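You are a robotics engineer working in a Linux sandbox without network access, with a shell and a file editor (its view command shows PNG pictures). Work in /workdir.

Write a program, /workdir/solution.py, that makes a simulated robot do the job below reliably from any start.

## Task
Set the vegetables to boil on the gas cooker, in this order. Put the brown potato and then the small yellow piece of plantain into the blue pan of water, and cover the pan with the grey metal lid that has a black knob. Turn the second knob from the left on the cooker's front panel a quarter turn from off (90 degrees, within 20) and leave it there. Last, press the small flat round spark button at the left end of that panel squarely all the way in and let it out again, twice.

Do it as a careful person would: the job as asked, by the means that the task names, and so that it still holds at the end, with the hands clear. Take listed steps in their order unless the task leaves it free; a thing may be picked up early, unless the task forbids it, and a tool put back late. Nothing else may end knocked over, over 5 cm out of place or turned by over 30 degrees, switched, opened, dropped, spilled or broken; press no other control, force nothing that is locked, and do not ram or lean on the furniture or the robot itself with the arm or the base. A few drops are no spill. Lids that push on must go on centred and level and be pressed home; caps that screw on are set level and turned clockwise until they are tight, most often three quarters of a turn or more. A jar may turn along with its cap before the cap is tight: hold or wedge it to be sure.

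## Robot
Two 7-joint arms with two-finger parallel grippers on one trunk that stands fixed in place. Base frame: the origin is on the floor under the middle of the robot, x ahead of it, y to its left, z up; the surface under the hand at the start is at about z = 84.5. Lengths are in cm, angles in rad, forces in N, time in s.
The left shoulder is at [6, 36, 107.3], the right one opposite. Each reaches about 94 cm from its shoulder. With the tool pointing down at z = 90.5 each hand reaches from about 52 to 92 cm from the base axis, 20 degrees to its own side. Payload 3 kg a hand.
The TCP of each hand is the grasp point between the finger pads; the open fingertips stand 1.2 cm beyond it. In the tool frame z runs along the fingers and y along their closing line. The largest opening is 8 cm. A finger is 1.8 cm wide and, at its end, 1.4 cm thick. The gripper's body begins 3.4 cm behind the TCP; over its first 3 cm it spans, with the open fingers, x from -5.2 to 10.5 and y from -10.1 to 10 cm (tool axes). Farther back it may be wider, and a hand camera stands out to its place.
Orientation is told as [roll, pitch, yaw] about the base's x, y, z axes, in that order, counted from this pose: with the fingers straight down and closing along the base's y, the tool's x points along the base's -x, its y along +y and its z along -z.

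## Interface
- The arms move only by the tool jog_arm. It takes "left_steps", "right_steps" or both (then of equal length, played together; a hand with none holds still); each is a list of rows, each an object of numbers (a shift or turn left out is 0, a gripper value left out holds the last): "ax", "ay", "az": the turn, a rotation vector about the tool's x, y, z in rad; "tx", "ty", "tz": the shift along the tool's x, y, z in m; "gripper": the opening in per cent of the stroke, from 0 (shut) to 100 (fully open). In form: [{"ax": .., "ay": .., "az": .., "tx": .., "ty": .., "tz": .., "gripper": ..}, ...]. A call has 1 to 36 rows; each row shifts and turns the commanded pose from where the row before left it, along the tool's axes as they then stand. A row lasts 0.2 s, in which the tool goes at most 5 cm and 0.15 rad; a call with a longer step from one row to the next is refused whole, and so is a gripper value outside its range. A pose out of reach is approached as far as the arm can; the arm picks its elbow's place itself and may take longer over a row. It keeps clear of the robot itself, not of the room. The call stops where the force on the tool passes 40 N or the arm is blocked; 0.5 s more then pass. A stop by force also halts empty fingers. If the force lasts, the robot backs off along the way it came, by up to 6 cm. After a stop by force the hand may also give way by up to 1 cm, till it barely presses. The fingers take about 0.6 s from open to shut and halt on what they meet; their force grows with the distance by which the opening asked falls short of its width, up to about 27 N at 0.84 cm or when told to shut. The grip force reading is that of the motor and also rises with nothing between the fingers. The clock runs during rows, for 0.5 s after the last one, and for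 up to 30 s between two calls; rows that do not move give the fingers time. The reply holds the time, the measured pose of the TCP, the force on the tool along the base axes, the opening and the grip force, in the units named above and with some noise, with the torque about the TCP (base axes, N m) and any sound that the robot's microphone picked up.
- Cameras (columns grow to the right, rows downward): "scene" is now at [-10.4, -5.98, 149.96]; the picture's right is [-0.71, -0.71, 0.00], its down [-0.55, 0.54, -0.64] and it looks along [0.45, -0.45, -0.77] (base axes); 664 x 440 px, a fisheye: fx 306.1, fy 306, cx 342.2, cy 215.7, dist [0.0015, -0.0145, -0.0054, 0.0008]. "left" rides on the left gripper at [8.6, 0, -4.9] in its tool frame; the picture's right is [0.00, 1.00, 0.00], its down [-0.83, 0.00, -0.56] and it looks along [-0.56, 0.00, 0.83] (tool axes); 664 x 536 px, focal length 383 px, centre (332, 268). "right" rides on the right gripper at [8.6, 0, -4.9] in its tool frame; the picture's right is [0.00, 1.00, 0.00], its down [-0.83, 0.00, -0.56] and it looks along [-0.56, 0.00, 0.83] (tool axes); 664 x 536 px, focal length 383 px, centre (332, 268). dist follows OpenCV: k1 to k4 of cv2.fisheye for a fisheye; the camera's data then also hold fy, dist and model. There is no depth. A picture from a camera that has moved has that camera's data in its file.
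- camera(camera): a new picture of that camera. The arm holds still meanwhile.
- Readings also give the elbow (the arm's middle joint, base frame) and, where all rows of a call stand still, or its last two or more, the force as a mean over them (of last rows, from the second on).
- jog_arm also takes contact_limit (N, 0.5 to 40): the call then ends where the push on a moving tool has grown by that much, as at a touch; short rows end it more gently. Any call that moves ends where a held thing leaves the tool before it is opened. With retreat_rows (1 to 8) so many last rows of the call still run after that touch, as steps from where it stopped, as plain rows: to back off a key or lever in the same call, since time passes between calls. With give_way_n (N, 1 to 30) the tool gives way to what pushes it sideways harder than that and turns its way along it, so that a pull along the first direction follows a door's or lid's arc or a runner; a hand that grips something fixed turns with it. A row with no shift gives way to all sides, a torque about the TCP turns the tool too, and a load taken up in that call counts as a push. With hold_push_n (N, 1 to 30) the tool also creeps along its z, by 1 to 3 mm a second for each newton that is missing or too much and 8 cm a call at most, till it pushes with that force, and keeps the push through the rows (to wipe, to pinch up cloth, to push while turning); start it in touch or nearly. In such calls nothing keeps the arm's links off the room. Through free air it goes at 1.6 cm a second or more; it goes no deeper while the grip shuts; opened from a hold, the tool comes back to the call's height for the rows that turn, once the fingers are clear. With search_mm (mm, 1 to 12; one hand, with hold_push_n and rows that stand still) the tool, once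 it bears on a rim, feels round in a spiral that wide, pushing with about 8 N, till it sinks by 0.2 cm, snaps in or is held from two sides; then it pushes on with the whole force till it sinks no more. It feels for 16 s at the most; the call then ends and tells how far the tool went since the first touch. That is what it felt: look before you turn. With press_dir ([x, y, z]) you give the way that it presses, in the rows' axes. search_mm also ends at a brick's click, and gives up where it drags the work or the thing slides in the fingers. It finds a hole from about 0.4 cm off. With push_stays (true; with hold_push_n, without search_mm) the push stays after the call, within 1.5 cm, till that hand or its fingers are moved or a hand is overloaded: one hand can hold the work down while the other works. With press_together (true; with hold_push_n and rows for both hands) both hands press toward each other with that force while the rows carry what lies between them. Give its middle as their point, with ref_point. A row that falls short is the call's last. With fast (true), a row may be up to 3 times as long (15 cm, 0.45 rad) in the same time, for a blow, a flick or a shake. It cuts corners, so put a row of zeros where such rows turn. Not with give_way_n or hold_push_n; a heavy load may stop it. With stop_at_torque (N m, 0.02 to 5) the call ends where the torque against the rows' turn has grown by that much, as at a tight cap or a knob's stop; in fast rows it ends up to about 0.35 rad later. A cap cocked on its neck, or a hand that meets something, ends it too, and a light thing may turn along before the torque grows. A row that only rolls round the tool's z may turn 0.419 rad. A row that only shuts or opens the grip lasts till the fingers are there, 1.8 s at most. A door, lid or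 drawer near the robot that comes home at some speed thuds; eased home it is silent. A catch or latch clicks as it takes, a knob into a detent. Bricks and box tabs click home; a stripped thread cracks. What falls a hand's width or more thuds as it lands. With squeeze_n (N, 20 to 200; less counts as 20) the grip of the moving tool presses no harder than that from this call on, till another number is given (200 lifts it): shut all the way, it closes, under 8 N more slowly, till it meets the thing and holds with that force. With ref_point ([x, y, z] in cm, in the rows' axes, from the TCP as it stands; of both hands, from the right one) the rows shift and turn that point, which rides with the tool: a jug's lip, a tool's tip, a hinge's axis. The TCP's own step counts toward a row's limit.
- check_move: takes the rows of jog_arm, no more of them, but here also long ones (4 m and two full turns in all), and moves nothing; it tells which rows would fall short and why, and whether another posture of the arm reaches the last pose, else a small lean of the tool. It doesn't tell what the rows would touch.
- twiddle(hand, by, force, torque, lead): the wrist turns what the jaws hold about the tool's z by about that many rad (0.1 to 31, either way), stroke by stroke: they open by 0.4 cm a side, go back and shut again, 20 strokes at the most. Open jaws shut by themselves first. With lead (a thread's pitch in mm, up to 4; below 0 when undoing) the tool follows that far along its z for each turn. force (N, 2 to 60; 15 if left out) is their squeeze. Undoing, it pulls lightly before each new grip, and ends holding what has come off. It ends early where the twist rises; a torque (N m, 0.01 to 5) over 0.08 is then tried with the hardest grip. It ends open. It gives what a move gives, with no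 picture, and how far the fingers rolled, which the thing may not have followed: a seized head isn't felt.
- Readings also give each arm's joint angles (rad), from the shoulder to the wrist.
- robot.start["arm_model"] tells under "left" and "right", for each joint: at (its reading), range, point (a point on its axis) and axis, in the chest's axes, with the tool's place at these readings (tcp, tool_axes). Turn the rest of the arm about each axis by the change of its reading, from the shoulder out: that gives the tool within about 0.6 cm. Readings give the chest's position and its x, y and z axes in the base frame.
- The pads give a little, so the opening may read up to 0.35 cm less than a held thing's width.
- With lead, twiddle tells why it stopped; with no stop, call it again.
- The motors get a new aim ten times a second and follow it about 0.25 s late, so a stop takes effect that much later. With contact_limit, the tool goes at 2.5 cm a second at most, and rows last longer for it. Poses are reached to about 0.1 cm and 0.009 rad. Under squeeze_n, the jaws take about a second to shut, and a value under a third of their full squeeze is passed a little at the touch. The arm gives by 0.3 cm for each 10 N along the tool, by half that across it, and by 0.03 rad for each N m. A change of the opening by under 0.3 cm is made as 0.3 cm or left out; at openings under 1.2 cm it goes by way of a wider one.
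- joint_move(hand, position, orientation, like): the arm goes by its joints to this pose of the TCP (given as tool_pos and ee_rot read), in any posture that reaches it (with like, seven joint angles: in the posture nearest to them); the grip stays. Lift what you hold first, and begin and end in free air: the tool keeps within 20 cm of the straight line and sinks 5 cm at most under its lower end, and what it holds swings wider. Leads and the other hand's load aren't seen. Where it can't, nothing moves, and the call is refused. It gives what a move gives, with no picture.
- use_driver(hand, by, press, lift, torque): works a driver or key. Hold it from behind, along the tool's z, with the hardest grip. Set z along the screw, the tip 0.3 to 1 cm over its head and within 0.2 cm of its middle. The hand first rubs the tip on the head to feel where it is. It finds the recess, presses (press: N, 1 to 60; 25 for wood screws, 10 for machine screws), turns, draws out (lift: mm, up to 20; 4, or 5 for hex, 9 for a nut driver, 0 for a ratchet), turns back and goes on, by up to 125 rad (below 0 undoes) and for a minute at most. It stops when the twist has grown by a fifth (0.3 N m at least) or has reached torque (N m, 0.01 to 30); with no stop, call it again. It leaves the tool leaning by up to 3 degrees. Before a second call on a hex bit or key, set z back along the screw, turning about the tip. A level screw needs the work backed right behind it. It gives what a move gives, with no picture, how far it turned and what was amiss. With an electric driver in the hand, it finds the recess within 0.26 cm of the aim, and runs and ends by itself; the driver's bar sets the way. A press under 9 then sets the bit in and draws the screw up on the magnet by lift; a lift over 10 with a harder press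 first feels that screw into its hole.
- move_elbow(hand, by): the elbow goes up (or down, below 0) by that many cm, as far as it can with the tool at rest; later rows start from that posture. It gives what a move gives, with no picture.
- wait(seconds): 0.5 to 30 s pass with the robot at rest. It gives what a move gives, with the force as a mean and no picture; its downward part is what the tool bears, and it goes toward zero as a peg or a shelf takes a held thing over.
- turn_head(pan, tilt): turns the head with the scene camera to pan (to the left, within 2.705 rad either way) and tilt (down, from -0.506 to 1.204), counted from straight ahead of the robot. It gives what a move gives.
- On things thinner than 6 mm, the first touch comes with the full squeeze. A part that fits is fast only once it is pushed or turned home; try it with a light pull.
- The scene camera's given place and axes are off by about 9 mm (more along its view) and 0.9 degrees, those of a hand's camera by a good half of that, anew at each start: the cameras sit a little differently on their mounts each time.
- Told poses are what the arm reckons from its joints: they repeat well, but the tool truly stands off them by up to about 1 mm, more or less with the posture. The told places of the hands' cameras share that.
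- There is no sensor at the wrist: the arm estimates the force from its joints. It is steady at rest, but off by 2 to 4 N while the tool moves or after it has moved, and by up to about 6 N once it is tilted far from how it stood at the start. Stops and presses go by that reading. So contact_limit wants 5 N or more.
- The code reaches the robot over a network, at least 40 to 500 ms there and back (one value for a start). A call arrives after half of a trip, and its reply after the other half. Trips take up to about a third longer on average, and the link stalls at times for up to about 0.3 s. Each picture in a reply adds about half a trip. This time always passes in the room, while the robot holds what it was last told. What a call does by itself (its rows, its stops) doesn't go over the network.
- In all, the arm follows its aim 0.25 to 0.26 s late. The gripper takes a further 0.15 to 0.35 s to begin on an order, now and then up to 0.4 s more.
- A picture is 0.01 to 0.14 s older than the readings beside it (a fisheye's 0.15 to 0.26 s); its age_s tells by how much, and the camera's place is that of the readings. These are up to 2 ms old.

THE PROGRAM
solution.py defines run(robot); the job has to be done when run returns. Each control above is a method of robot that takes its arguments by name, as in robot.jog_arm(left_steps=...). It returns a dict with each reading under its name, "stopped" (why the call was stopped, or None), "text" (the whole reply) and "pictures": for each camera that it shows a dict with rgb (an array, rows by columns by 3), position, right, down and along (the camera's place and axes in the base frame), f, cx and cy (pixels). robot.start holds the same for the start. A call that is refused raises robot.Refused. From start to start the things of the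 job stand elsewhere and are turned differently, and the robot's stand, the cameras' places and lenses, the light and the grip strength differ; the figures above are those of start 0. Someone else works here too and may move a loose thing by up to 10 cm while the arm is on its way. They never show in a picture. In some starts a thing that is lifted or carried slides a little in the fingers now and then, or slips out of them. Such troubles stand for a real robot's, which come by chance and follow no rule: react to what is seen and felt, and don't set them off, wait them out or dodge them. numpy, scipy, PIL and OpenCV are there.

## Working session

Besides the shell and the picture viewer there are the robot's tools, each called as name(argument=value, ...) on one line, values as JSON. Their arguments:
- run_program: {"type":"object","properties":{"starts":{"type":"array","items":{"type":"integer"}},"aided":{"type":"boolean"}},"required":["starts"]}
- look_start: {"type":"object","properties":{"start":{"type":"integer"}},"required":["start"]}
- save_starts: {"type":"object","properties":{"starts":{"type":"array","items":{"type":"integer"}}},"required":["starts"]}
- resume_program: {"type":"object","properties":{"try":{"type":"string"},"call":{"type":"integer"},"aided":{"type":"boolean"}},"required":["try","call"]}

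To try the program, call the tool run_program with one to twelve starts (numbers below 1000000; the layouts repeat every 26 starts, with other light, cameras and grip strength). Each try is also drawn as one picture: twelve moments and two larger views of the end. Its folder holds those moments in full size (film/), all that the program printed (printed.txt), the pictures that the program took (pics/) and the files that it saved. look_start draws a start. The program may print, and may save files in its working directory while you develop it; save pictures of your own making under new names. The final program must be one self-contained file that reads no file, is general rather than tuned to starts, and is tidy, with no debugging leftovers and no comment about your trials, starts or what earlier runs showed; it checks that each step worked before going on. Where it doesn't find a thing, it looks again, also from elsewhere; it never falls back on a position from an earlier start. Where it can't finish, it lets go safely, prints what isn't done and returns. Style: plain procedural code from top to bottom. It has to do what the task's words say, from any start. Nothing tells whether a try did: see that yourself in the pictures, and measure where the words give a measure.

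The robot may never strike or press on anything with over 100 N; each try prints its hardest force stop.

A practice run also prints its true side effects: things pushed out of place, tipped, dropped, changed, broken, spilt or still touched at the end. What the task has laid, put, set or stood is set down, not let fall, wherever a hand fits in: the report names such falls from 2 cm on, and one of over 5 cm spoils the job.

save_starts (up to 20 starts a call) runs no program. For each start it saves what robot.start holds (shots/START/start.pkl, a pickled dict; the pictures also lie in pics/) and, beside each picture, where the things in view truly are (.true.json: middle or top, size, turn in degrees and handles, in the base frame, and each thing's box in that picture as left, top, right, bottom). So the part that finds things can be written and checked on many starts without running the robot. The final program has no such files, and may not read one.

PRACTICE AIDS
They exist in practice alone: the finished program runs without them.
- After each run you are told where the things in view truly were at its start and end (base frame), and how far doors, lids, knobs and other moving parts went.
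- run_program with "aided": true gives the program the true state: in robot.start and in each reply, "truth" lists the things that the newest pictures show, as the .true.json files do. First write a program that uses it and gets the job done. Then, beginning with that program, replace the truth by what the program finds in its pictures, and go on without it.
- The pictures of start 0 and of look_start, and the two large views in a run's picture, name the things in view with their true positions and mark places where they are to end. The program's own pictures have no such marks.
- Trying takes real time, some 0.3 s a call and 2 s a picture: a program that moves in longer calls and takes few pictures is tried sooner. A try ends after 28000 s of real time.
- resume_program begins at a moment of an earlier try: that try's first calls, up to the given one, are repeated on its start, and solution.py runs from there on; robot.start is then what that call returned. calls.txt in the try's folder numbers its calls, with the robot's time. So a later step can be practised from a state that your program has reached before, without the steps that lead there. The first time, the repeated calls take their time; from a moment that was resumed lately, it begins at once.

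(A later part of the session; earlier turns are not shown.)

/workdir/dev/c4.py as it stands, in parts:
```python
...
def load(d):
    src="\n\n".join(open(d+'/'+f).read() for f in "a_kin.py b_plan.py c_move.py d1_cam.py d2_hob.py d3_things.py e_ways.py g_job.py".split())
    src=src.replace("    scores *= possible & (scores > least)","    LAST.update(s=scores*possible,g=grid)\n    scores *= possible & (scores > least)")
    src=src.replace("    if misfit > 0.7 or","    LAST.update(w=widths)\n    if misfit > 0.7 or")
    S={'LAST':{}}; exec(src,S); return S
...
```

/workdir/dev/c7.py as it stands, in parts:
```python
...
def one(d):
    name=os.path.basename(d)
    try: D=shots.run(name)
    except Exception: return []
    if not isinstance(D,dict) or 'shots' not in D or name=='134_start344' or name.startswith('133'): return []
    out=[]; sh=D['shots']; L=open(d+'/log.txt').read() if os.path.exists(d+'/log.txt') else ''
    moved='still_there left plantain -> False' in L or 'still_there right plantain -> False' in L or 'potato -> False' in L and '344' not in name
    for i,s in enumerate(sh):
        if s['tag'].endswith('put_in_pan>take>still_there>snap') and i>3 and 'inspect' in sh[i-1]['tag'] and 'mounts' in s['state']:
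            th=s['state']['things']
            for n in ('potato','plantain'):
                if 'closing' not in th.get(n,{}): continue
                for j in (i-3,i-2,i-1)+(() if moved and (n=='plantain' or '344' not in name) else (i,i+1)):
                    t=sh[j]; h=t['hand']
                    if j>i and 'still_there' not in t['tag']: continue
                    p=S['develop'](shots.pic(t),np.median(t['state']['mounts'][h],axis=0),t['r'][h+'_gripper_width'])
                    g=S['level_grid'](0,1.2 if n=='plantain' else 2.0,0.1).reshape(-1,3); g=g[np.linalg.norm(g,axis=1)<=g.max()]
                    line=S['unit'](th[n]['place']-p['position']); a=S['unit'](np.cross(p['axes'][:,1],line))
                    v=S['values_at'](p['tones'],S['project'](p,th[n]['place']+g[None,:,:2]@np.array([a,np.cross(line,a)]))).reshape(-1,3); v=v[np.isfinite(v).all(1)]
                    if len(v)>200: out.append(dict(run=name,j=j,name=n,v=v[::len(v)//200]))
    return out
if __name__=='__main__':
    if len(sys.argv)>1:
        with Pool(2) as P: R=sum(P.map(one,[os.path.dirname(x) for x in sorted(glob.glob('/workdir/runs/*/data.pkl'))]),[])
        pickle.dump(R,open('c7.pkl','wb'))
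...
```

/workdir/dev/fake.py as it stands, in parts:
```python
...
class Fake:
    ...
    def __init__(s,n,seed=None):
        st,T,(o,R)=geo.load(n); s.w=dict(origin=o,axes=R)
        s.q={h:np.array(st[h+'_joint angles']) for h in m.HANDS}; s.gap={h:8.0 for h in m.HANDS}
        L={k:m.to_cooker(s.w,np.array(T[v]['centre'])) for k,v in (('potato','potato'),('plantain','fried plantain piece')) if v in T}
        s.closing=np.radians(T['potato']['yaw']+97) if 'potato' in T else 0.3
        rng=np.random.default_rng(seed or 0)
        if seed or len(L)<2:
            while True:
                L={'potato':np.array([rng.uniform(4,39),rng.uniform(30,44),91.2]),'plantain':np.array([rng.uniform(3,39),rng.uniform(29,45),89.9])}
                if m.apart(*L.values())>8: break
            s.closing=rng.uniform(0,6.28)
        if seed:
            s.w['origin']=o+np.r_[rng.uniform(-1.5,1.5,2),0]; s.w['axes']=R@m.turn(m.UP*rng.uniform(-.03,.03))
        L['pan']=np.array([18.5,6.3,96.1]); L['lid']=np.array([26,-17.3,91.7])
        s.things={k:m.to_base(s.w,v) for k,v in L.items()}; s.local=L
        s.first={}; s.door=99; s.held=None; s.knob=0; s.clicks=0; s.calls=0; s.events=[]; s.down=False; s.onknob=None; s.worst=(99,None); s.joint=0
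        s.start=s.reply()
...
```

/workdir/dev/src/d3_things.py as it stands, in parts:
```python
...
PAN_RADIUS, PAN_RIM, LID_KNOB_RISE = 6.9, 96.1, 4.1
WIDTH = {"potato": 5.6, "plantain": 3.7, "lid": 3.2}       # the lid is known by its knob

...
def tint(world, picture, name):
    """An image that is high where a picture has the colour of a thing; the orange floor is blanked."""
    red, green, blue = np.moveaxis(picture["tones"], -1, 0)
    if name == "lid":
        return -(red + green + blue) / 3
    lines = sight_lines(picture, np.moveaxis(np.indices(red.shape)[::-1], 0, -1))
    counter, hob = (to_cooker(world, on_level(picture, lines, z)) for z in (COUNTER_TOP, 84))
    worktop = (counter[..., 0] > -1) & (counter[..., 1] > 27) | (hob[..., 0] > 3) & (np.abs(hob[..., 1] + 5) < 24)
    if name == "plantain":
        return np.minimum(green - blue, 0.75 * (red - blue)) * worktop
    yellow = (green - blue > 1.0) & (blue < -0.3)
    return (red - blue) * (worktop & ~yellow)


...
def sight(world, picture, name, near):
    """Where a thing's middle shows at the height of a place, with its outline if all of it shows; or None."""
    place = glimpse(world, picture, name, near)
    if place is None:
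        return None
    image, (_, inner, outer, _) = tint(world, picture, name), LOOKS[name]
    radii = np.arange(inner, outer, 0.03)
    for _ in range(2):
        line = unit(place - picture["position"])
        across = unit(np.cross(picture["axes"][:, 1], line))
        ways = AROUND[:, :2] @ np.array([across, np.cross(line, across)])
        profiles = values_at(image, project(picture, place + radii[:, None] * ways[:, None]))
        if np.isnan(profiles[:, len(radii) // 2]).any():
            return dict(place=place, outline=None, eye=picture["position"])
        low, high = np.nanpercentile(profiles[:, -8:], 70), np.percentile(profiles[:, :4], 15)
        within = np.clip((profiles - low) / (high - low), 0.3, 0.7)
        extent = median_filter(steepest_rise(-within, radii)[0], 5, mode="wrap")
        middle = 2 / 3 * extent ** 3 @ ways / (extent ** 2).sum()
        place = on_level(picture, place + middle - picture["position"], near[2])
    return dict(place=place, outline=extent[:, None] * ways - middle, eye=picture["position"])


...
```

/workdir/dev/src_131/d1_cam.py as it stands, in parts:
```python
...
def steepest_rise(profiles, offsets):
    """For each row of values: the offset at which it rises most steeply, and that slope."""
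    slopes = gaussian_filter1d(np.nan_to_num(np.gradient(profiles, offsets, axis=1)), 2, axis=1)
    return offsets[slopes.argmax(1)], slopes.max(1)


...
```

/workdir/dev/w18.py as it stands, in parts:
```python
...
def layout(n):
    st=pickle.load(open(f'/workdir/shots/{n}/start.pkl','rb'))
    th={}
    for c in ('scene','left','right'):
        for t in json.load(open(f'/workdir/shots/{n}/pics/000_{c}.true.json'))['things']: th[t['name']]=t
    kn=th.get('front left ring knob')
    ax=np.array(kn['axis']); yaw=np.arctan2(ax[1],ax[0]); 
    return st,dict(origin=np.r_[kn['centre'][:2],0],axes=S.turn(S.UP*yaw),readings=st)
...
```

```bash
cd /workdir/dev; cat > c9.py <<'EOF'
import sys,pickle,numpy as np,cv2,shots
from c4 import A,B
R=pickle.load(open('c4.pkl','rb')); rows=[]
for run in sys.argv[1:]:
    r=[r for r in R if r['run']==run and r['name']=='potato'][0]; sh=shots.run(run)['shots']; place=sh[r['i']]['state']['things']['potato']['place']; a=[]
    for j in range(r['i']-3,r['i']):
        t=sh[j]; h=t['hand']
        for S in (A,B):
            p=S['develop'](shots.pic(t),np.median(t['state']['mounts'][h],axis=0),t['r'][h+'_gripper_width'])
            T=np.repeat(np.clip(np.nan_to_num(S['tint'](t['state'],p,'potato'))*120,0,255).astype(np.uint8)[...,None],3,2)
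            s=S['sight'](t['state'],p,'potato',place)
            for x in S['project'](p,s['place']+s['outline']): cv2.circle(T,tuple(x.astype(int)),2,(255,0,0),-1)
            c=S['project'](p,place).astype(int); T=cv2.copyMakeBorder(T,110,110,110,110,cv2.BORDER_CONSTANT); a.append(T[c[1]:c[1]+220,c[0]:c[0]+220])
    rows.append(np.hstack(a))
cv2.imwrite('/workdir/view/a.png',np.vstack(rows)[...,::-1])
EOF
python c9.py 127_start266 134_start339
```

```text
(no output)
```

View /workdir/view/a.png

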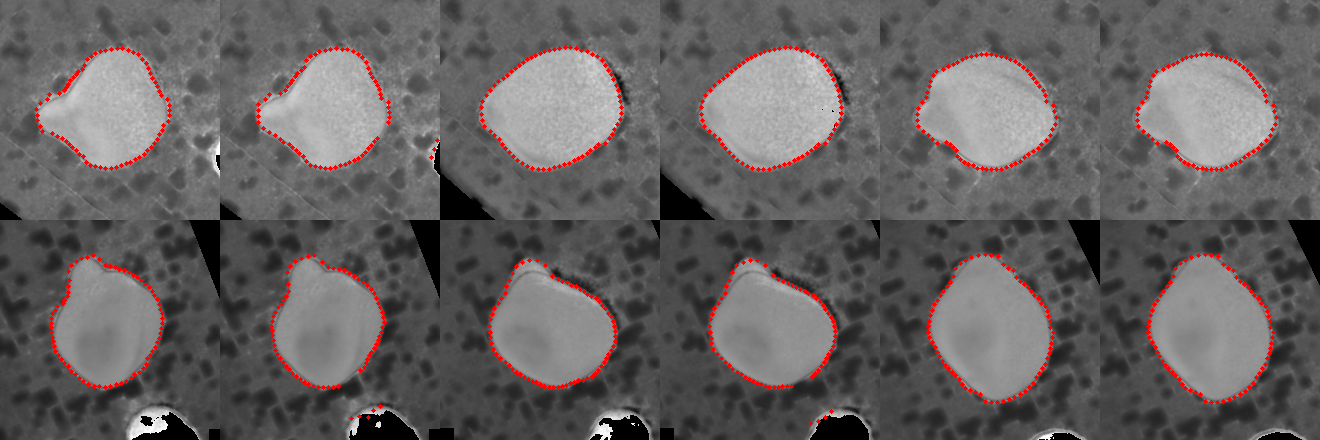

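```bash
cd /workdir/dev; cat > c10.py <<'EOF'
import sys, glob, os, pickle, json, numpy as np, shots
from multiprocessing import Pool
np.set_printoptions(precision=2,suppress=True,linewidth=200)
def load(d,*subs):
    src="\n\n".join(open(d+'/'+f).read() for f in "a_kin.py b_plan.py c_move.py d1_cam.py d2_hob.py d3_things.py e_ways.py g_job.py".split())
    for a,b in subs: assert a in src; src=src.replace(a,b)
    S={}; exec(src,S); return S
dil=("~yellow)","(gaussian_filter(np.float32(yellow), 4) < 0.15))")
acc=("steepest_rise(-within, radii)","steepest_rise(-np.minimum.accumulate(within, 1), radii)")
V={'old':load('src_131'),'new':load('src'),'dil':load('src',dil),'acc':load('src',acc)}
TN={'potato':'potato','plantain':'fried plantain piece','lid':'pot lid'}
def truth(n):
    th={}
    for c in ('scene','left','right'):
        for t in json.load(open(f'/workdir/shots/{n}/pics/000_{c}.true.json'))['things']: th[t['name']]=t
    return th
def one(d):
    name=os.path.basename(d)
    try: D=shots.run(name)
    except Exception: return []
    if not isinstance(D,dict) or 'shots' not in D or name=='134_start344': return []
    out=[]; sh=D['shots']; T=truth(int(name.split('start')[1])%26)
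    for i,s in enumerate(sh):
        if s['tag'].endswith('take>still_there>snap') and i>3 and 'inspect' in sh[i-1]['tag'] and 'mounts' in s['state']:
            th=s['state']['things']
            for n in TN:
                if 'closing' not in th.get(n,{}) or (n=='lid')!=('lid' in s['tag']) or TN[n] not in T: continue
                place=th[n]['place']; t=T[TN[n]]; true=np.array(t.get('middle') or t.get('centre'))
                if n=='lid': true[2]=91.7
                if np.linalg.norm(true-place)>1.0: continue
                row=dict(run=name,name=n)
                P=[V['new']['develop'](shots.pic(t),np.median(t['state']['mounts'][t['hand']],axis=0),8.0) for t in sh[i-3:i]]
                for k,S in V.items():
                    if n!='potato' and k in('old','dil'): continue
                    seen=[S['sight'](sh[i-1]['state'],p,n,place) for p in P]
                    m=S['measure'](n,seen) if all(x and x['outline'] is not None for x in seen) else None
                    row[k]=m['place']-true if m else np.full(3,9.0)
                out.append(row)
    return out
if __name__=='__main__':
    with Pool(2) as P: R=sum(P.map(one,[os.path.dirname(x) for x in sorted(glob.glob('/workdir/runs/*/data.pkl'))]),[])
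    for n in TN:
        for k in V:
            E=np.array([r[k] for r in R if r['name']==n and k in r])
            if len(E): print(n,k,len(E),'level',np.percentile(np.hypot(E[:,0],E[:,1]),[50,90,98,100]),'z',np.percentile(E[:,2],[0,2,50,98,100]))
EOF
time python c10.py
```

```text
potato old 101 level [ 0.28  0.42  0.52 12.73] z [-0.37 -0.33 -0.06  0.36  9.  ]
potato new 101 level [0.28 0.42 0.49 0.89] z [-0.37 -0.33 -0.05  0.36  0.46]
potato dil 101 level [0.27 0.42 0.49 0.89] z [-0.37 -0.33 -0.06  0.2   0.36]
potato acc 101 level [0.26 0.41 0.48 0.91] z [-0.35 -0.32 -0.05  0.2   0.37]
plantain new 100 level [0.11 0.36 0.48 0.78] z [-0.29 -0.26  0.1   0.36  0.4 ]
plantain acc 100 level [0.12 0.33 0.54 0.78] z [-0.33 -0.29  0.12  0.38  0.39]
lid new 90 level [0.14 0.24 0.3  0.43] z [-0.2  -0.15 -0.01  0.11  0.12]
lid acc 90 level [0.15 0.25 0.31 0.44] z [-0.15 -0.11  0.04  0.14  0.17]
real	1m42.281s
user	2m46.208s
sys	0m17.191s
```

```bash
cd /workdir/dev; cat all.sh; wc -l src/*; grep -n "steepest_rise" -n src/*.py; cat src/d3_things.py
```

```text
#!/bin/bash
cd /workdir/dev; ./mk.sh a_kin.py b_plan.py c_move.py d1_cam.py d2_hob.py d3_things.py e_ways.py g_job.py "$@"
   181 src/a_kin.py
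   198 src/b_plan.py
   127 src/c_move.py
    94 src/d1_cam.py
    78 src/d2_hob.py
   152 src/d3_things.py
   176 src/e_ways.py
    45 src/f_truth.py
   418 src/g_job.py
    19 src/x_exp10.py
    16 src/x_exp11.py
    25 src/x_exp12.py
    82 src/x_exp3.py
    12 src/x_exp4.py
    28 src/x_exp5.py
    13 src/x_exp6.py
    20 src/x_exp7.py
    23 src/x_exp8.py
   105 src/x_exp9.py
    54 src/z_debug.py
  1866 total
src/d1_cam.py:47:def steepest_rise(profiles, offsets):
src/d1_cam.py:72:        found, slope = steepest_rise(values_at(grey, pixels[:, None] + offsets[:, None] * normals[:, None]), offsets)
src/d3_things.py:70:        extent = median_filter(steepest_rise(-within, radii)[0], 5, mode="wrap")
src/d3_things.py:119:    extent, slope = steepest_rise(values_at(blue, project(picture, place + radii[:, None] * AROUND[:, None])), radii)
# ---------------------------------------------------------------- seeing the loose things

PAN_RADIUS, PAN_RIM, LID_KNOB_RISE = 6.9, 96.1, 4.1
WIDTH = {"potato": 5.6, "plantain": 3.7, "lid": 3.2}       # the lid is known by its knob

# The height of a thing's middle on a worktop, a radius within it, one beyond it and its least contrast in tint.
LOOKS = {"potato": (91.2, 1.6, 5.4, 0.3), "plantain": (89.9, 0.9, 3.1, 0.6), "lid": (91.7, 0.9, 2.5, 1.2)}
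RISE = {"potato": 0.7, "plantain": -0.2, "lid": 0.1}        # of a thing's middle over that of its outlines
AROUND = heading(np.linspace(0, 2 * np.pi, 72, endpoint=False))


def tint(world, picture, name):
    """An image that is high where a picture has the colour of a thing; the orange floor is blanked."""
    red, green, blue = np.moveaxis(picture["tones"], -1, 0)
    if name == "lid":
        return -(red + green + blue) / 3
    lines = sight_lines(picture, np.moveaxis(np.indices(red.shape)[::-1], 0, -1))
    counter, hob = (to_cooker(world, on_level(picture, lines, z)) for z in (COUNTER_TOP, 84))
    worktop = (counter[..., 0] > -1) & (counter[..., 1] > 27) | (hob[..., 0] > 3) & (np.abs(hob[..., 1] + 5) < 24)
    if name == "plantain":
        return np.minimum(green - blue, 0.75 * (red - blue)) * worktop
    yellow = (green - blue > 1.0) & (blue < -0.3)
    return (red - blue) * (worktop & ~yellow)


def view_grid(picture, z, step):
    """The points of a level table that show in a picture, with their columns and rows."""
    aim = on_level(picture, picture["axes"][:, 2], z)
    grid = level_grid(aim, min(1.1 * np.linalg.norm(aim - picture["position"]), 50), step)
    return grid, project(picture, grid)


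def glimpse(world, picture, name, near=None):
    """The place over a worktop where a patch of a thing's colour and size stands out most, or None.

    If a place is given, patches count the more the nearer they are to it.
    """
    height, inner, outer, least = LOOKS[name]
    grid, pixels = view_grid(picture, height if near is None else near[2], 0.25)
    scale = picture["f"] / np.linalg.norm(grid - picture["position"], axis=-1, keepdims=True)
    image = cv2.GaussianBlur(tint(world, picture, name), (0, 0), 1.5)
    inside, outside = (np.array([values_at(image, pixels + radius * scale * way[:2]) for way in AROUND[::4]])
                       for radius in (inner, outer))
    contrasts = np.sort(np.minimum(inside - outside, 1.8), axis=0)
    scores = np.nan_to_num(contrasts[1:5].mean(0) - 0.1 * np.ptp(inside, axis=0)) * np.isfinite(contrasts[10])
    local = to_cooker(world, grid)
    possible = (box_distance(local * [1, 1, 0.5], WORKTOPS) < 0) & (box_distance(local, FURNITURE) > 0)
    scores *= possible & (scores > least)
    if near is not None:
        scores /= 10 + np.linalg.norm(grid - near, axis=-1)
    return grid.reshape(-1, 3)[scores.argmax()] if scores.any() else None


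def sight(world, picture, name, near):
    """Where a thing's middle shows at the height of a place, with its outline if all of it shows; or None."""
    place = glimpse(world, picture, name, near)
    if place is None:
        return None
    image, (_, inner, outer, _) = tint(world, picture, name), LOOKS[name]
    radii = np.arange(inner, outer, 0.03)
    for _ in range(2):
        line = unit(place - picture["position"])
        across = unit(np.cross(picture["axes"][:, 1], line))
        ways = AROUND[:, :2] @ np.array([across, np.cross(line, across)])
        profiles = values_at(image, project(picture, place + radii[:, None] * ways[:, None]))
        if np.isnan(profiles[:, len(radii) // 2]).any():
            return dict(place=place, outline=None, eye=picture["position"])
        low, high = np.nanpercentile(profiles[:, -8:], 70), np.percentile(profiles[:, :4], 15)
        within = np.clip((profiles - low) / (high - low), 0.3, 0.7)
        extent = median_filter(steepest_rise(-within, radii)[0], 5, mode="wrap")
        middle = 2 / 3 * extent ** 3 @ ways / (extent ** 2).sum()
        place = on_level(picture, place + middle - picture["position"], near[2])
    return dict(place=place, outline=extent[:, None] * ways - middle, eye=picture["position"])


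def widths_and_slants(place, sightings):
    """A thing's width along each level heading, and how far from opposite the fingers would touch it there."""
    rises, spans = [], []
    for seen in sightings:
        line = seen["place"] - seen["eye"]
        rises.append(-AROUND @ line / line[2])
        outline = seen["outline"] * (place[2] - seen["eye"][2]) / line[2]
        spans.append(np.ptp(outline @ unit(AROUND + rises[-1][:, None] * UP).T, axis=0))
    spans, rise = gaussian_filter1d(spans, 2, mode="wrap"), np.mean(rises, axis=0)
    upward = ((rises - rise) * spans).sum(0) / ((rises - rise) ** 2).sum(0)
    widths = spans.mean(0) - upward * rise
    sideways = (np.roll(widths, 1) - np.roll(widths, -1)) * len(AROUND) / (4 * np.pi)
    return widths, np.hypot(upward, sideways) / widths


def measure(name, sightings):
    """A thing's place, and the heading to close along if that matters, from three sightings that agree; or None."""
    eyes = np.array([seen["eye"] for seen in sightings])
    lines = unit(np.array([seen["place"] for seen in sightings]) - eyes)
    across = np.eye(3) - lines[:, :, None] * lines[:, None]
    place = np.linalg.solve(across.sum(0), np.einsum("nij,nj->i", across, eyes))
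    misfit = np.linalg.norm(np.cross(lines, place - eyes), axis=1).max()
    widths, slants = widths_and_slants(place, sightings)
    if misfit > 0.7 or not 85 < place[2] < 103 or not 0.8 < widths.mean() / WIDTH[name] < 1.45:
        return None
    closing = None
    if name == "potato":
        closing = 2 * np.pi * (slants + 0.15 * widths).argmin() / len(AROUND)
    elif name == "plantain" and widths.min() < WIDTH[name] - 0.35:
        closing = 2 * np.pi * widths.argmin() / len(AROUND) + np.pi / 2
    return dict(place=place + RISE[name] * UP, closing=closing)


def pan_rim(picture):
    """The middle of the pan's blue rim, or None where it doesn't show."""
    grid, pixels = view_grid(picture, PAN_RIM, 0.15)
    blue = picture["tones"][..., 2] - picture["tones"][..., 0]
    level = np.nan_to_num(np.clip(values_at(blue, pixels), 0, 0.6))
    rings = (cv2.dilate(level, np.ones((3, 3))), PAN_RADIUS + 0.1), (-level, PAN_RADIUS - 0.7)
    scores = sum(np.roll(image, -np.round(radius / 0.15 * way[1::-1]).astype(int), (0, 1))
                 for way in AROUND[::2] for image, radius in rings)
    place = grid.reshape(-1, 3)[scores.argmax()]
    radii = PAN_RADIUS + np.arange(-0.9, 0.7, 0.02)
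    extent, slope = steepest_rise(values_at(blue, project(picture, place + radii[:, None] * AROUND[:, None])), radii)
    edge = (place + extent[:, None] * AROUND)[:, :2]
    fit = least_squares(lambda x: np.where(slope > 0.8, np.linalg.norm(edge - x[:2], axis=1) - x[2], 1),
                        [*place[:2], PAN_RADIUS], loss="cauchy", f_scale=0.1)
    found = (np.abs(fit.fun) < 0.2).sum() > 26 and abs(fit.x[2] - PAN_RADIUS) < 0.5
    return at_height(fit.x, PAN_RIM) if found else None


def pan_handle(pictures, rim):
    """The heading of the pan's handle: a bright stem and then a black bar."""
    ways = heading(np.radians(np.arange(0, 360, 2.0)))[:, None]
    spine, scores = rim - 0.8 * UP + np.arange(8.5, 20, 0.5)[:, None] * ways, 0
    for picture in pictures:
        light = np.array([values_at(picture["tones"].mean(2), project(picture, spine + side * np.cross(UP, ways)))
                          for side in (-1.6, -0.7, 0, 0.7, 1.6)])
        contrasts = np.minimum(light[0], light[4]) - light[1:4].mean(0)
        contrasts[:, :4] = light[1:4, :, :2].max((0, 2))[:, None] - light[1:4, :, 4:8].mean(0) - 0.5
        scores += np.nan_to_num(np.clip(contrasts, -0.6, 1.0)).sum(1)
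    return ways[gaussian_filter1d(scores, 1, mode="wrap").argmax(), 0]


def knob_from_aside(picture, place):
    """Whether a picture from low down is black at a place, as the lid's knob is, and brighter round it."""
    knob, lid = (values_at(picture["tones"].mean(2), project(picture, place + radius * AROUND[None] - drop * UP))
                 for radius, drop in ((1.0, 0.0), (4.5, 2.2)))
    return unit(picture["position"] - place)[2] < 0.7 and np.nanpercentile(lid, 70) - np.percentile(knob, 75) > 1.0


def plantain_in_hand(world, hand):
    position, axes = tool_pose(world, hand)
    picture = snap(world, hand)
    pixels = project(picture, position + level_grid(0, 0.7, 0.1) @ picture["axes"].T + 0.8 * axes[:, 2])
    red, green, blue = np.nanmedian(values_at(picture["tones"], pixels), axis=(0, 1))
    return green - blue > 0.9 and green - (red + blue) / 2 > -0.05
```

```bash
cd /workdir/dev; cat src/g_job.py
```

```text
# ---------------------------------------------------------------- finding things

# Places in the cooker's frame from over which the hands see the counter and then the hob.
SEARCH_POINTS = [(12, 36, 97), (32, 37, 97), (8, 54, 97), (38, 6, 97), (38, -16, 97), (16, -16, 97), (18, 2, 97)]


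def first_pictures(world):
    """Yields the hands' pictures of the start, then others with each hand drawn back and swung outward."""
    for hand in HANDS:
        picture = world["robot"].start["pictures"][hand]
        world["mounts"][hand].append(camera_mount(picture))
        yield develop(picture, world["mounts"][hand][0])
    for hand, back in (("right", 2), ("left", 7)):
        position, axes = tool_pose(world, hand)
        position -= back * heading(bearing(hand, position))
        for angle in (0.6, 1.2):
            jog(world, hand, [(position, turn(-MIRROR[hand][1] * angle * UP) @ axes)])
            yield snap(world, hand)


def notice(world, picture, names):
    """Notes the places of those of some things that a picture shows where they weren't known to be."""
    for name in names:
        place = pan_rim(picture) if name == "pan" else glimpse(world, picture, name)
        if place is not None and (name not in world["things"] or apart(place, world["things"][name]["place"]) > 1.5):
            world["things"][name] = dict(place=place)


def search(world, name):
    """Yields where a thing is supposed to be; while it isn't there, looks over the worktops for it."""
    for point in [None] + 2 * SEARCH_POINTS[::1 if name in ("potato", "plantain") else -1]:
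        way = point and reach(world, top_views(to_base(world, point), HANDS, spread=0))
        if way:
            notice(world, snap(world, way["hand"]), missing(world))
        if name in world["things"]:
            yield world["things"][name]["place"]
            del world["things"][name]
    raise RuntimeError(f"the {name} was not found")


def survey(world):
    """Finds the cooker, and roughly where the loose things are."""
    pictures, hobs = [], []
    for picture in first_pictures(world):
        pictures.append(picture)
        hobs.append(find_hob(picture))
        score, world["origin"], world["axes"] = max(hobs, key=lambda hob: hob[0])
        if score > 0.19 and len(pictures) > 1:
            break
    if score < 0.11:
        del world["origin"]
        raise RuntimeError("the cooker was not found")
    for picture in pictures[::-1]:
        notice(world, picture, missing(world))
    for name in missing(world):
        next(search(world, name))


def reach_view(world, views, hands):
    """Brings one of some hands, or else any hand, to one of the views that a function gives for them."""
    return reach(world, views(hands)) or reach(world, views(HANDS))


def look_round(world, place, hands):
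    """Yields pictures of a place from three sides above it."""
    way = reach_view(world, lambda choice: top_views(place, choice), hands)
    for pose in way["poses"] if way else ():
        jog(world, way["hand"], [pose], step=4.0)
        yield snap(world, way["hand"])


def inspect(world, name, place, hands):
    """Measures a thing that should be near a place, noting its neighbours; gives None if it isn't there."""
    for _ in range(4):
        sightings = []
        for picture in look_round(world, place, hands):
            notice(world, picture, {"pan", "potato", "plantain"} - {name, *world["in pan"]})
            sightings.append(sight(world, picture, name, place))
            if not sightings[-1] or apart(sightings[-1]["place"], place) > 3.5:
                break
        sightings = [seen for seen in sightings if seen]
        whole = [seen for seen in sightings if seen["outline"] is not None]
        thing = measure(name, whole) if len(whole) == 3 else None
        if thing or not sightings:
            return thing
        place = world["things"][name]["place"] = sightings[-1]["place"]
    return None


def locate(world, name, ways):
    """Finds and measures a thing, with the hand that is best placed for the given ways to take it."""
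    for place in search(world, name):
        ranked = ranked_ways(world, ways(world, name), opening=APPROACH_GAP[name], ignore=(name, "other arm"))
        thing = inspect(world, name, place, [ranked[0]["hand"]] if ranked else HANDS)
        if thing:
            world["things"][name] = thing
            return


def view_pan(world, vegetable=None):
    """Measures the pan from above, and notes it if a vegetable that should lie in it does."""
    for place in search(world, "pan"):
        for _ in range(2):
            pictures = list(look_round(world, place, HANDS))
            rims = [rim for rim in map(pan_rim, pictures) if rim is not None]
            if not rims:
                break
            aimed, place = place, np.mean(rims, axis=0)
            if len(rims) > 1 and apart(aimed, place) < 3.0:
                world["things"]["pan"] = dict(place=place, handle=pan_handle(pictures, place))
                for picture in pictures if vegetable else ():
                    seen = glimpse(world, picture, vegetable)
                    if seen is not None and over_pan(world, seen):
                        world["in pan"][vegetable] = seen
                return


def over_pan(world, place):
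    return apart(place, world["things"]["pan"]["place"]) < PAN_RADIUS


def still_there(world, hand, name):
    """Whether a look from the hand shows the thing where it was measured."""
    place, picture = world["things"][name]["place"], snap(world, hand)
    if name == "lid" and knob_from_aside(picture, place):
        return True
    seen = sight(world, picture, name, place)
    if seen and np.linalg.norm(np.cross(unit(seen["place"] - seen["eye"]), place - seen["eye"])) > 0.25 * WIDTH[name]:
        world["things"][name] = dict(place=seen["place"])
        return False
    return bool(seen)


# ---------------------------------------------------------------- taking and letting go

def holds(world):
    """Whether the thing that was taken is still between the fingers."""
    hand, name = world["held"]["hand"], world["held"]["name"]
    if name == "plantain":
        return world["readings"][hand + "_grip_force"] > 2.0 or plantain_in_hand(world, hand)
    return finger_gap(world, hand) > 0.6 * WIDTH[name]


def close_gently(world, hand):
    """Closes slowly on the soft plantain to a little under its width, or else its height, which holds it lightly."""
    for size in (WIDTH["plantain"], 2 * (LOOKS["plantain"][0] - COUNTER_TOP)):
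        set_fingers(world, hand, size - 0.55, gently=True)
        if note(world, world["robot"].wait(seconds=1.2))[hand + "_grip_force"] > 2.0:
            return


def take(world, name, ways):
    """Grips a measured thing in the best of some ways; gives that way, or None with the hand clear again."""
    way = reach(world, ways, opening=APPROACH_GAP[name], ignore=(name,))
    if not way or not still_there(world, way["hand"], name):
        return None
    hand, (above, grip) = way["hand"], way["poses"][:2]
    world["held"] = dict(hand=hand, name=name, above=above, grip=grip, place=world["things"][name]["place"])
    set_fingers(world, hand, APPROACH_GAP[name])
    if (not jog(world, hand, [backed(grip, 5)]) and still_there(world, hand, name)
            and not jog(world, hand, [grip], step=0.4, contact_limit=7)):
        if name == "plantain":
            close_gently(world, hand)
        else:
            set_fingers(world, hand, 0)
        if not jog(world, hand, [shifted(grip, 0.8 * UP)], step=0.4) and holds(world):
            del world["things"][name]
            return way
    release(world, above, world["things"][name]["place"])
    return None


def release(world, clear, place):
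    """Opens the fingers and takes them to a clear pose, noting the place where the thing should be now."""
    hand, name = world["held"]["hand"], world["held"]["name"]
    world["held"] = None
    world["things"][name] = dict(place=place)
    set_fingers(world, hand, max(finger_gap(world, hand), WIDTH[name]) + 1.0)
    jog(world, hand, [clear], step=2.0)
    set_fingers(world, hand, OPEN)


def carry(world, poses, step=1.5, **options):
    """Takes the held thing through poses; tells whether it is still held. If not, the hand is made free."""
    hand = world["held"]["hand"]
    if poses:
        jog(world, hand, poses, step=step, **options)
    if holds(world):
        return True
    position, axes = tool_pose(world, hand)
    release(world, (at_height(position, max(position[2], PAN_RIM + 3)), axes),
            at_height(position, world["held"]["place"][2]))
    return False


def load_fit(world):
    """How a hand with its load is to be fitted into the room."""
    hand, name = world["held"]["hand"], world["held"]["name"]
    return dict(opening=finger_gap(world, hand), load=min(WIDTH[name] / 2, 2.2))


def put_back(world):
    """Sets the held thing down where it was taken."""
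    held = world["held"]
    poses = [shifted(held["grip"], 4 * UP), held["grip"]]
    reach(world, [dict(hand=held["hand"], poses=poses, cost=0)], **load_fit(world))
    if carry(world, [held["grip"]], step=0.4, contact_limit=7):
        release(world, held["above"], held["place"])


# ---------------------------------------------------------------- the vegetables

def vegetable_ways(world, name):
    """Grips of a vegetable, each with the added cost of reaching into the pan with that hand."""
    ways = []
    for hand in HANDS:
        drops = ranked_ways(world, pan_drops(world, name, [hand]), opening=WIDTH[name],
                            ignore=("pan", name, "other arm"))
        if drops:
            ways += [dict(way, cost=way["cost"] + drops[0]["cost"]) for way in vegetable_grips(world, name, [hand])]
    return ways


def draw_nearer(world):
    """Sets a poorly gripped thing down again where it is easier to reach; tells whether there is such a spot."""
    held = world["held"]
    poses = tool_pose(world, held["hand"]), held["grip"], held["above"]
    for shift, _ in sorted(nearer_spots(world, held["hand"], held["place"]), key=lambda spot: spot[1]):
        over, down, clear = (shifted(pose, shift) for pose in poses)
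        if np.isfinite(can_jog(world, held["hand"], [over, down, clear], opening=OPEN)):
            if carry(world, [over], step=0.8) and carry(world, [down], step=0.3, contact_limit=7):
                release(world, clear, held["place"] + shift)
            return True
    return False


def lower_into_pan(world):
    """Carries the held vegetable into the pan and lets it go there, or else puts it back.

    It is let go deep in the pan, or where it comes to rest on what lies there already.
    """
    held, pan = world["held"], world["things"]["pan"]
    hand, name, hang = held["hand"], held["name"], np.linalg.norm(held["grip"][0] - held["place"])
    for _ in range(3):
        way = reach(world, pan_drops(world, name, [hand], hang if name == "potato" else 0.0), ignore=("pan",),
                    opening=finger_gap(world, hand), load=SHAPES[name][0][0] + hang)
        if not carry(world, []):
            return
        rim = pan_rim(snap(world, hand)) if way else None
        if rim is None:
            break
        if apart(rim, pan["place"]) > 1.3:
            pan["place"] = rim
            continue
        over, low = way["poses"]
        jog(world, hand, [(at_height(low[0], PAN_RIM + 3.5), low[1])], step=1.5)
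        jog(world, hand, [low], step=0.4, contact_limit=7)
        if tool_pose(world, hand)[0][2] < PAN_RIM + (0.4 if world["in pan"] else -1.0):
            release(world, over, at_height(low[0], LOOKS[name][0]))
            return
        jog(world, hand, [over])
    put_back(world)
    del pan["handle"]


def put_in_pan(world, name):
    nearer = 0
    for _ in range(10):
        if over_pan(world, world["things"][name]["place"]):
            view_pan(world, name)
        elif "handle" not in world["things"]["pan"]:
            view_pan(world)
        if name not in world["in pan"]:
            locate(world, name, vegetable_ways)
            if over_pan(world, world["things"][name]["place"]):
                world["in pan"][name] = world["things"][name]["place"]
        if name in world["in pan"]:
            del world["things"][name]
            return
        way = "handle" in world["things"]["pan"] and take(world, name, vegetable_ways(world, name))
        if way and not way["firm"] and nearer < 2 and draw_nearer(world):
            nearer += 1
        elif way and carry(world, way["poses"][2:]):
            lower_into_pan(world)
    raise RuntimeError(f"the {name} could not be put into the pan")


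# ---------------------------------------------------------------- the lid

def move_lid(world):
    """Takes the measured lid by its knob and sets it on the pan, or back if it doesn't come to rest there."""
    way = take(world, "lid", lid_ways(world, "lid"))
    if not way:
        del world["things"]["pan"]["handle"]
        return
    above, grip, raised, free, high, over, low, clear = way["poses"]
    if not (carry(world, [raised, free, high, over]) and carry(world, [low], step=0.2, contact_limit=6)):
        return
    if tool_pose(world, way["hand"])[0][2] > low[0][2] + 0.25:
        release(world, clear, world["things"]["pan"]["place"] + LID_KNOB_RISE * UP)
    elif carry(world, [over, high, free, raised]) and carry(world, [grip], step=0.2, contact_limit=6):
        release(world, above, world["held"]["place"])
        view_pan(world)


def cover_pan(world):
    for _ in range(7):
        locate(world, "lid", lid_ways)
        if "handle" not in world["things"]["pan"]:
            view_pan(world)
        knob, rim = world["things"]["lid"]["place"], world["things"]["pan"]["place"]
        if apart(knob, rim) < 0.8 and abs(knob[2] - PAN_RIM - LID_KNOB_RISE) < 1.0:
            return
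        move_lid(world)
    raise RuntimeError("the lid could not be set on the pan")


# ---------------------------------------------------------------- the panel

def view_panel(world, hands):
    """Measures the panel from close by and gives the second knob's angle, clockwise from off."""
    for v in (6, 3, 9, 0):
        way = reach_view(world, lambda choice: panel_views(world, to_base(world, KNOB + [0, v, 0]), choice), hands)
        angle = read_panel(world, snap(world, way["hand"])) if way else None
        if angle is not None:
            return angle
    raise RuntimeError("the cooker's knobs were not found")


def turn_knob(world):
    ranked = ranked_ways(world, knob_ways(world, 0.0, np.pi / 2), opening=None, ignore=("other arm",))
    hands = [ranked[0]["hand"]] if ranked else HANDS
    for _ in range(5):
        angle = view_panel(world, hands)
        if abs(angle - np.pi / 2) < np.radians(9):
            return
        way = reach_checked(world, knob_ways(world, angle, np.pi / 2 - angle), opening=None)
        if not way:
            continue
        hand, (before, grip, half, turned, after) = way["hand"], way["poses"]
        set_fingers(world, hand, 2.6)
        if jog(world, hand, [grip], step=0.3, contact_limit=9) or set_fingers(world, hand, 0, gently=True) < 0.5:
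            after = before
        elif jog(world, hand, [half, turned], step_turn=0.1, stop_at_torque=1.5):
            after = backed(tool_pose(world, hand), 2.4)
        set_fingers(world, hand, 2.6)
        jog(world, hand, [after], step=1.0)
        set_fingers(world, hand, OPEN)
    raise RuntimeError("the knob could not be set to a quarter turn")


def press_once(world, hand, near):
    """Pushes the button in small steps till it clicks, then on to its stop, and lets it out.

    Tells whether it clicked.
    """
    inward, robot = world["axes"] @ PANEL_IN, world["robot"]
    jog(world, hand, [near], step=1.0)
    step = [dict(zip(("tx", "ty", "tz"), (0.0006 * inward @ near[1]).tolist()))] * 3
    idle = np.array(world["readings"][hand + "_contact_force"])
    clicked = False
    for _ in range(12):
        reply = note(world, robot.jog_arm(**{hand + "_steps": step + [{}]}))
        clicked = "heard: click" in reply["text"]
        if clicked or reply["stopped"] or (idle - reply[hand + "_contact_force"]) @ inward > 22:
            break
    if clicked:
        note(world, robot.jog_arm(**{hand + "_steps": 3 * step + [{}, {}]}))
    jog(world, hand, [shifted(near, -1.0 * inward)], step=1.0)
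    return clicked


def press_button(world):
    presses = 0
    for _ in range(4):
        way = reach(world, button_ways(world), opening=None)
        if way:
            hand, (before, near, _) = way["hand"], way["poses"]
            set_fingers(world, hand, 0)
            while presses < 2 and press_once(world, hand, near):
                presses += 1
            jog(world, hand, [before])
            set_fingers(world, hand, OPEN)
            if presses == 2:
                return
        view_panel(world, HANDS)
    raise RuntimeError(f"the button clicked {presses} times out of two")


# ---------------------------------------------------------------- the job

def let_go(world):
    """Sets down what is still held and takes the hands out of the way."""
    if world["held"]:
        put_back(world)
    for hand in HANDS:
        park(world, hand, joints(world, OTHER[hand]))


def run(robot):
    world = {"robot": robot, "readings": robot.start, "random": np.random.default_rng(0),
             "mounts": {hand: [] for hand in HANDS}, "things": {}, "in pan": {}, "parked": set(), "held": None}
    steps = [("finding the things", survey, ()),
             ("potato into the pan", put_in_pan, ("potato",)),
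             ("plantain into the pan", put_in_pan, ("plantain",)),
             ("lid on the pan", cover_pan, ()),
             ("knob a quarter turn", turn_knob, ()),
             ("spark button twice", press_button, ())]
    for index, (_, step, arguments) in enumerate(steps):
        try:
            step(world, *arguments)
        except (RuntimeError, robot.Refused) as problem:
            print(f"Stopped: {problem}. Not done: {', '.join(title for title, _, _ in steps[index:])}.")
            break
    else:
        print("All steps are done.")
    if "origin" in world:
        let_go(world)
```

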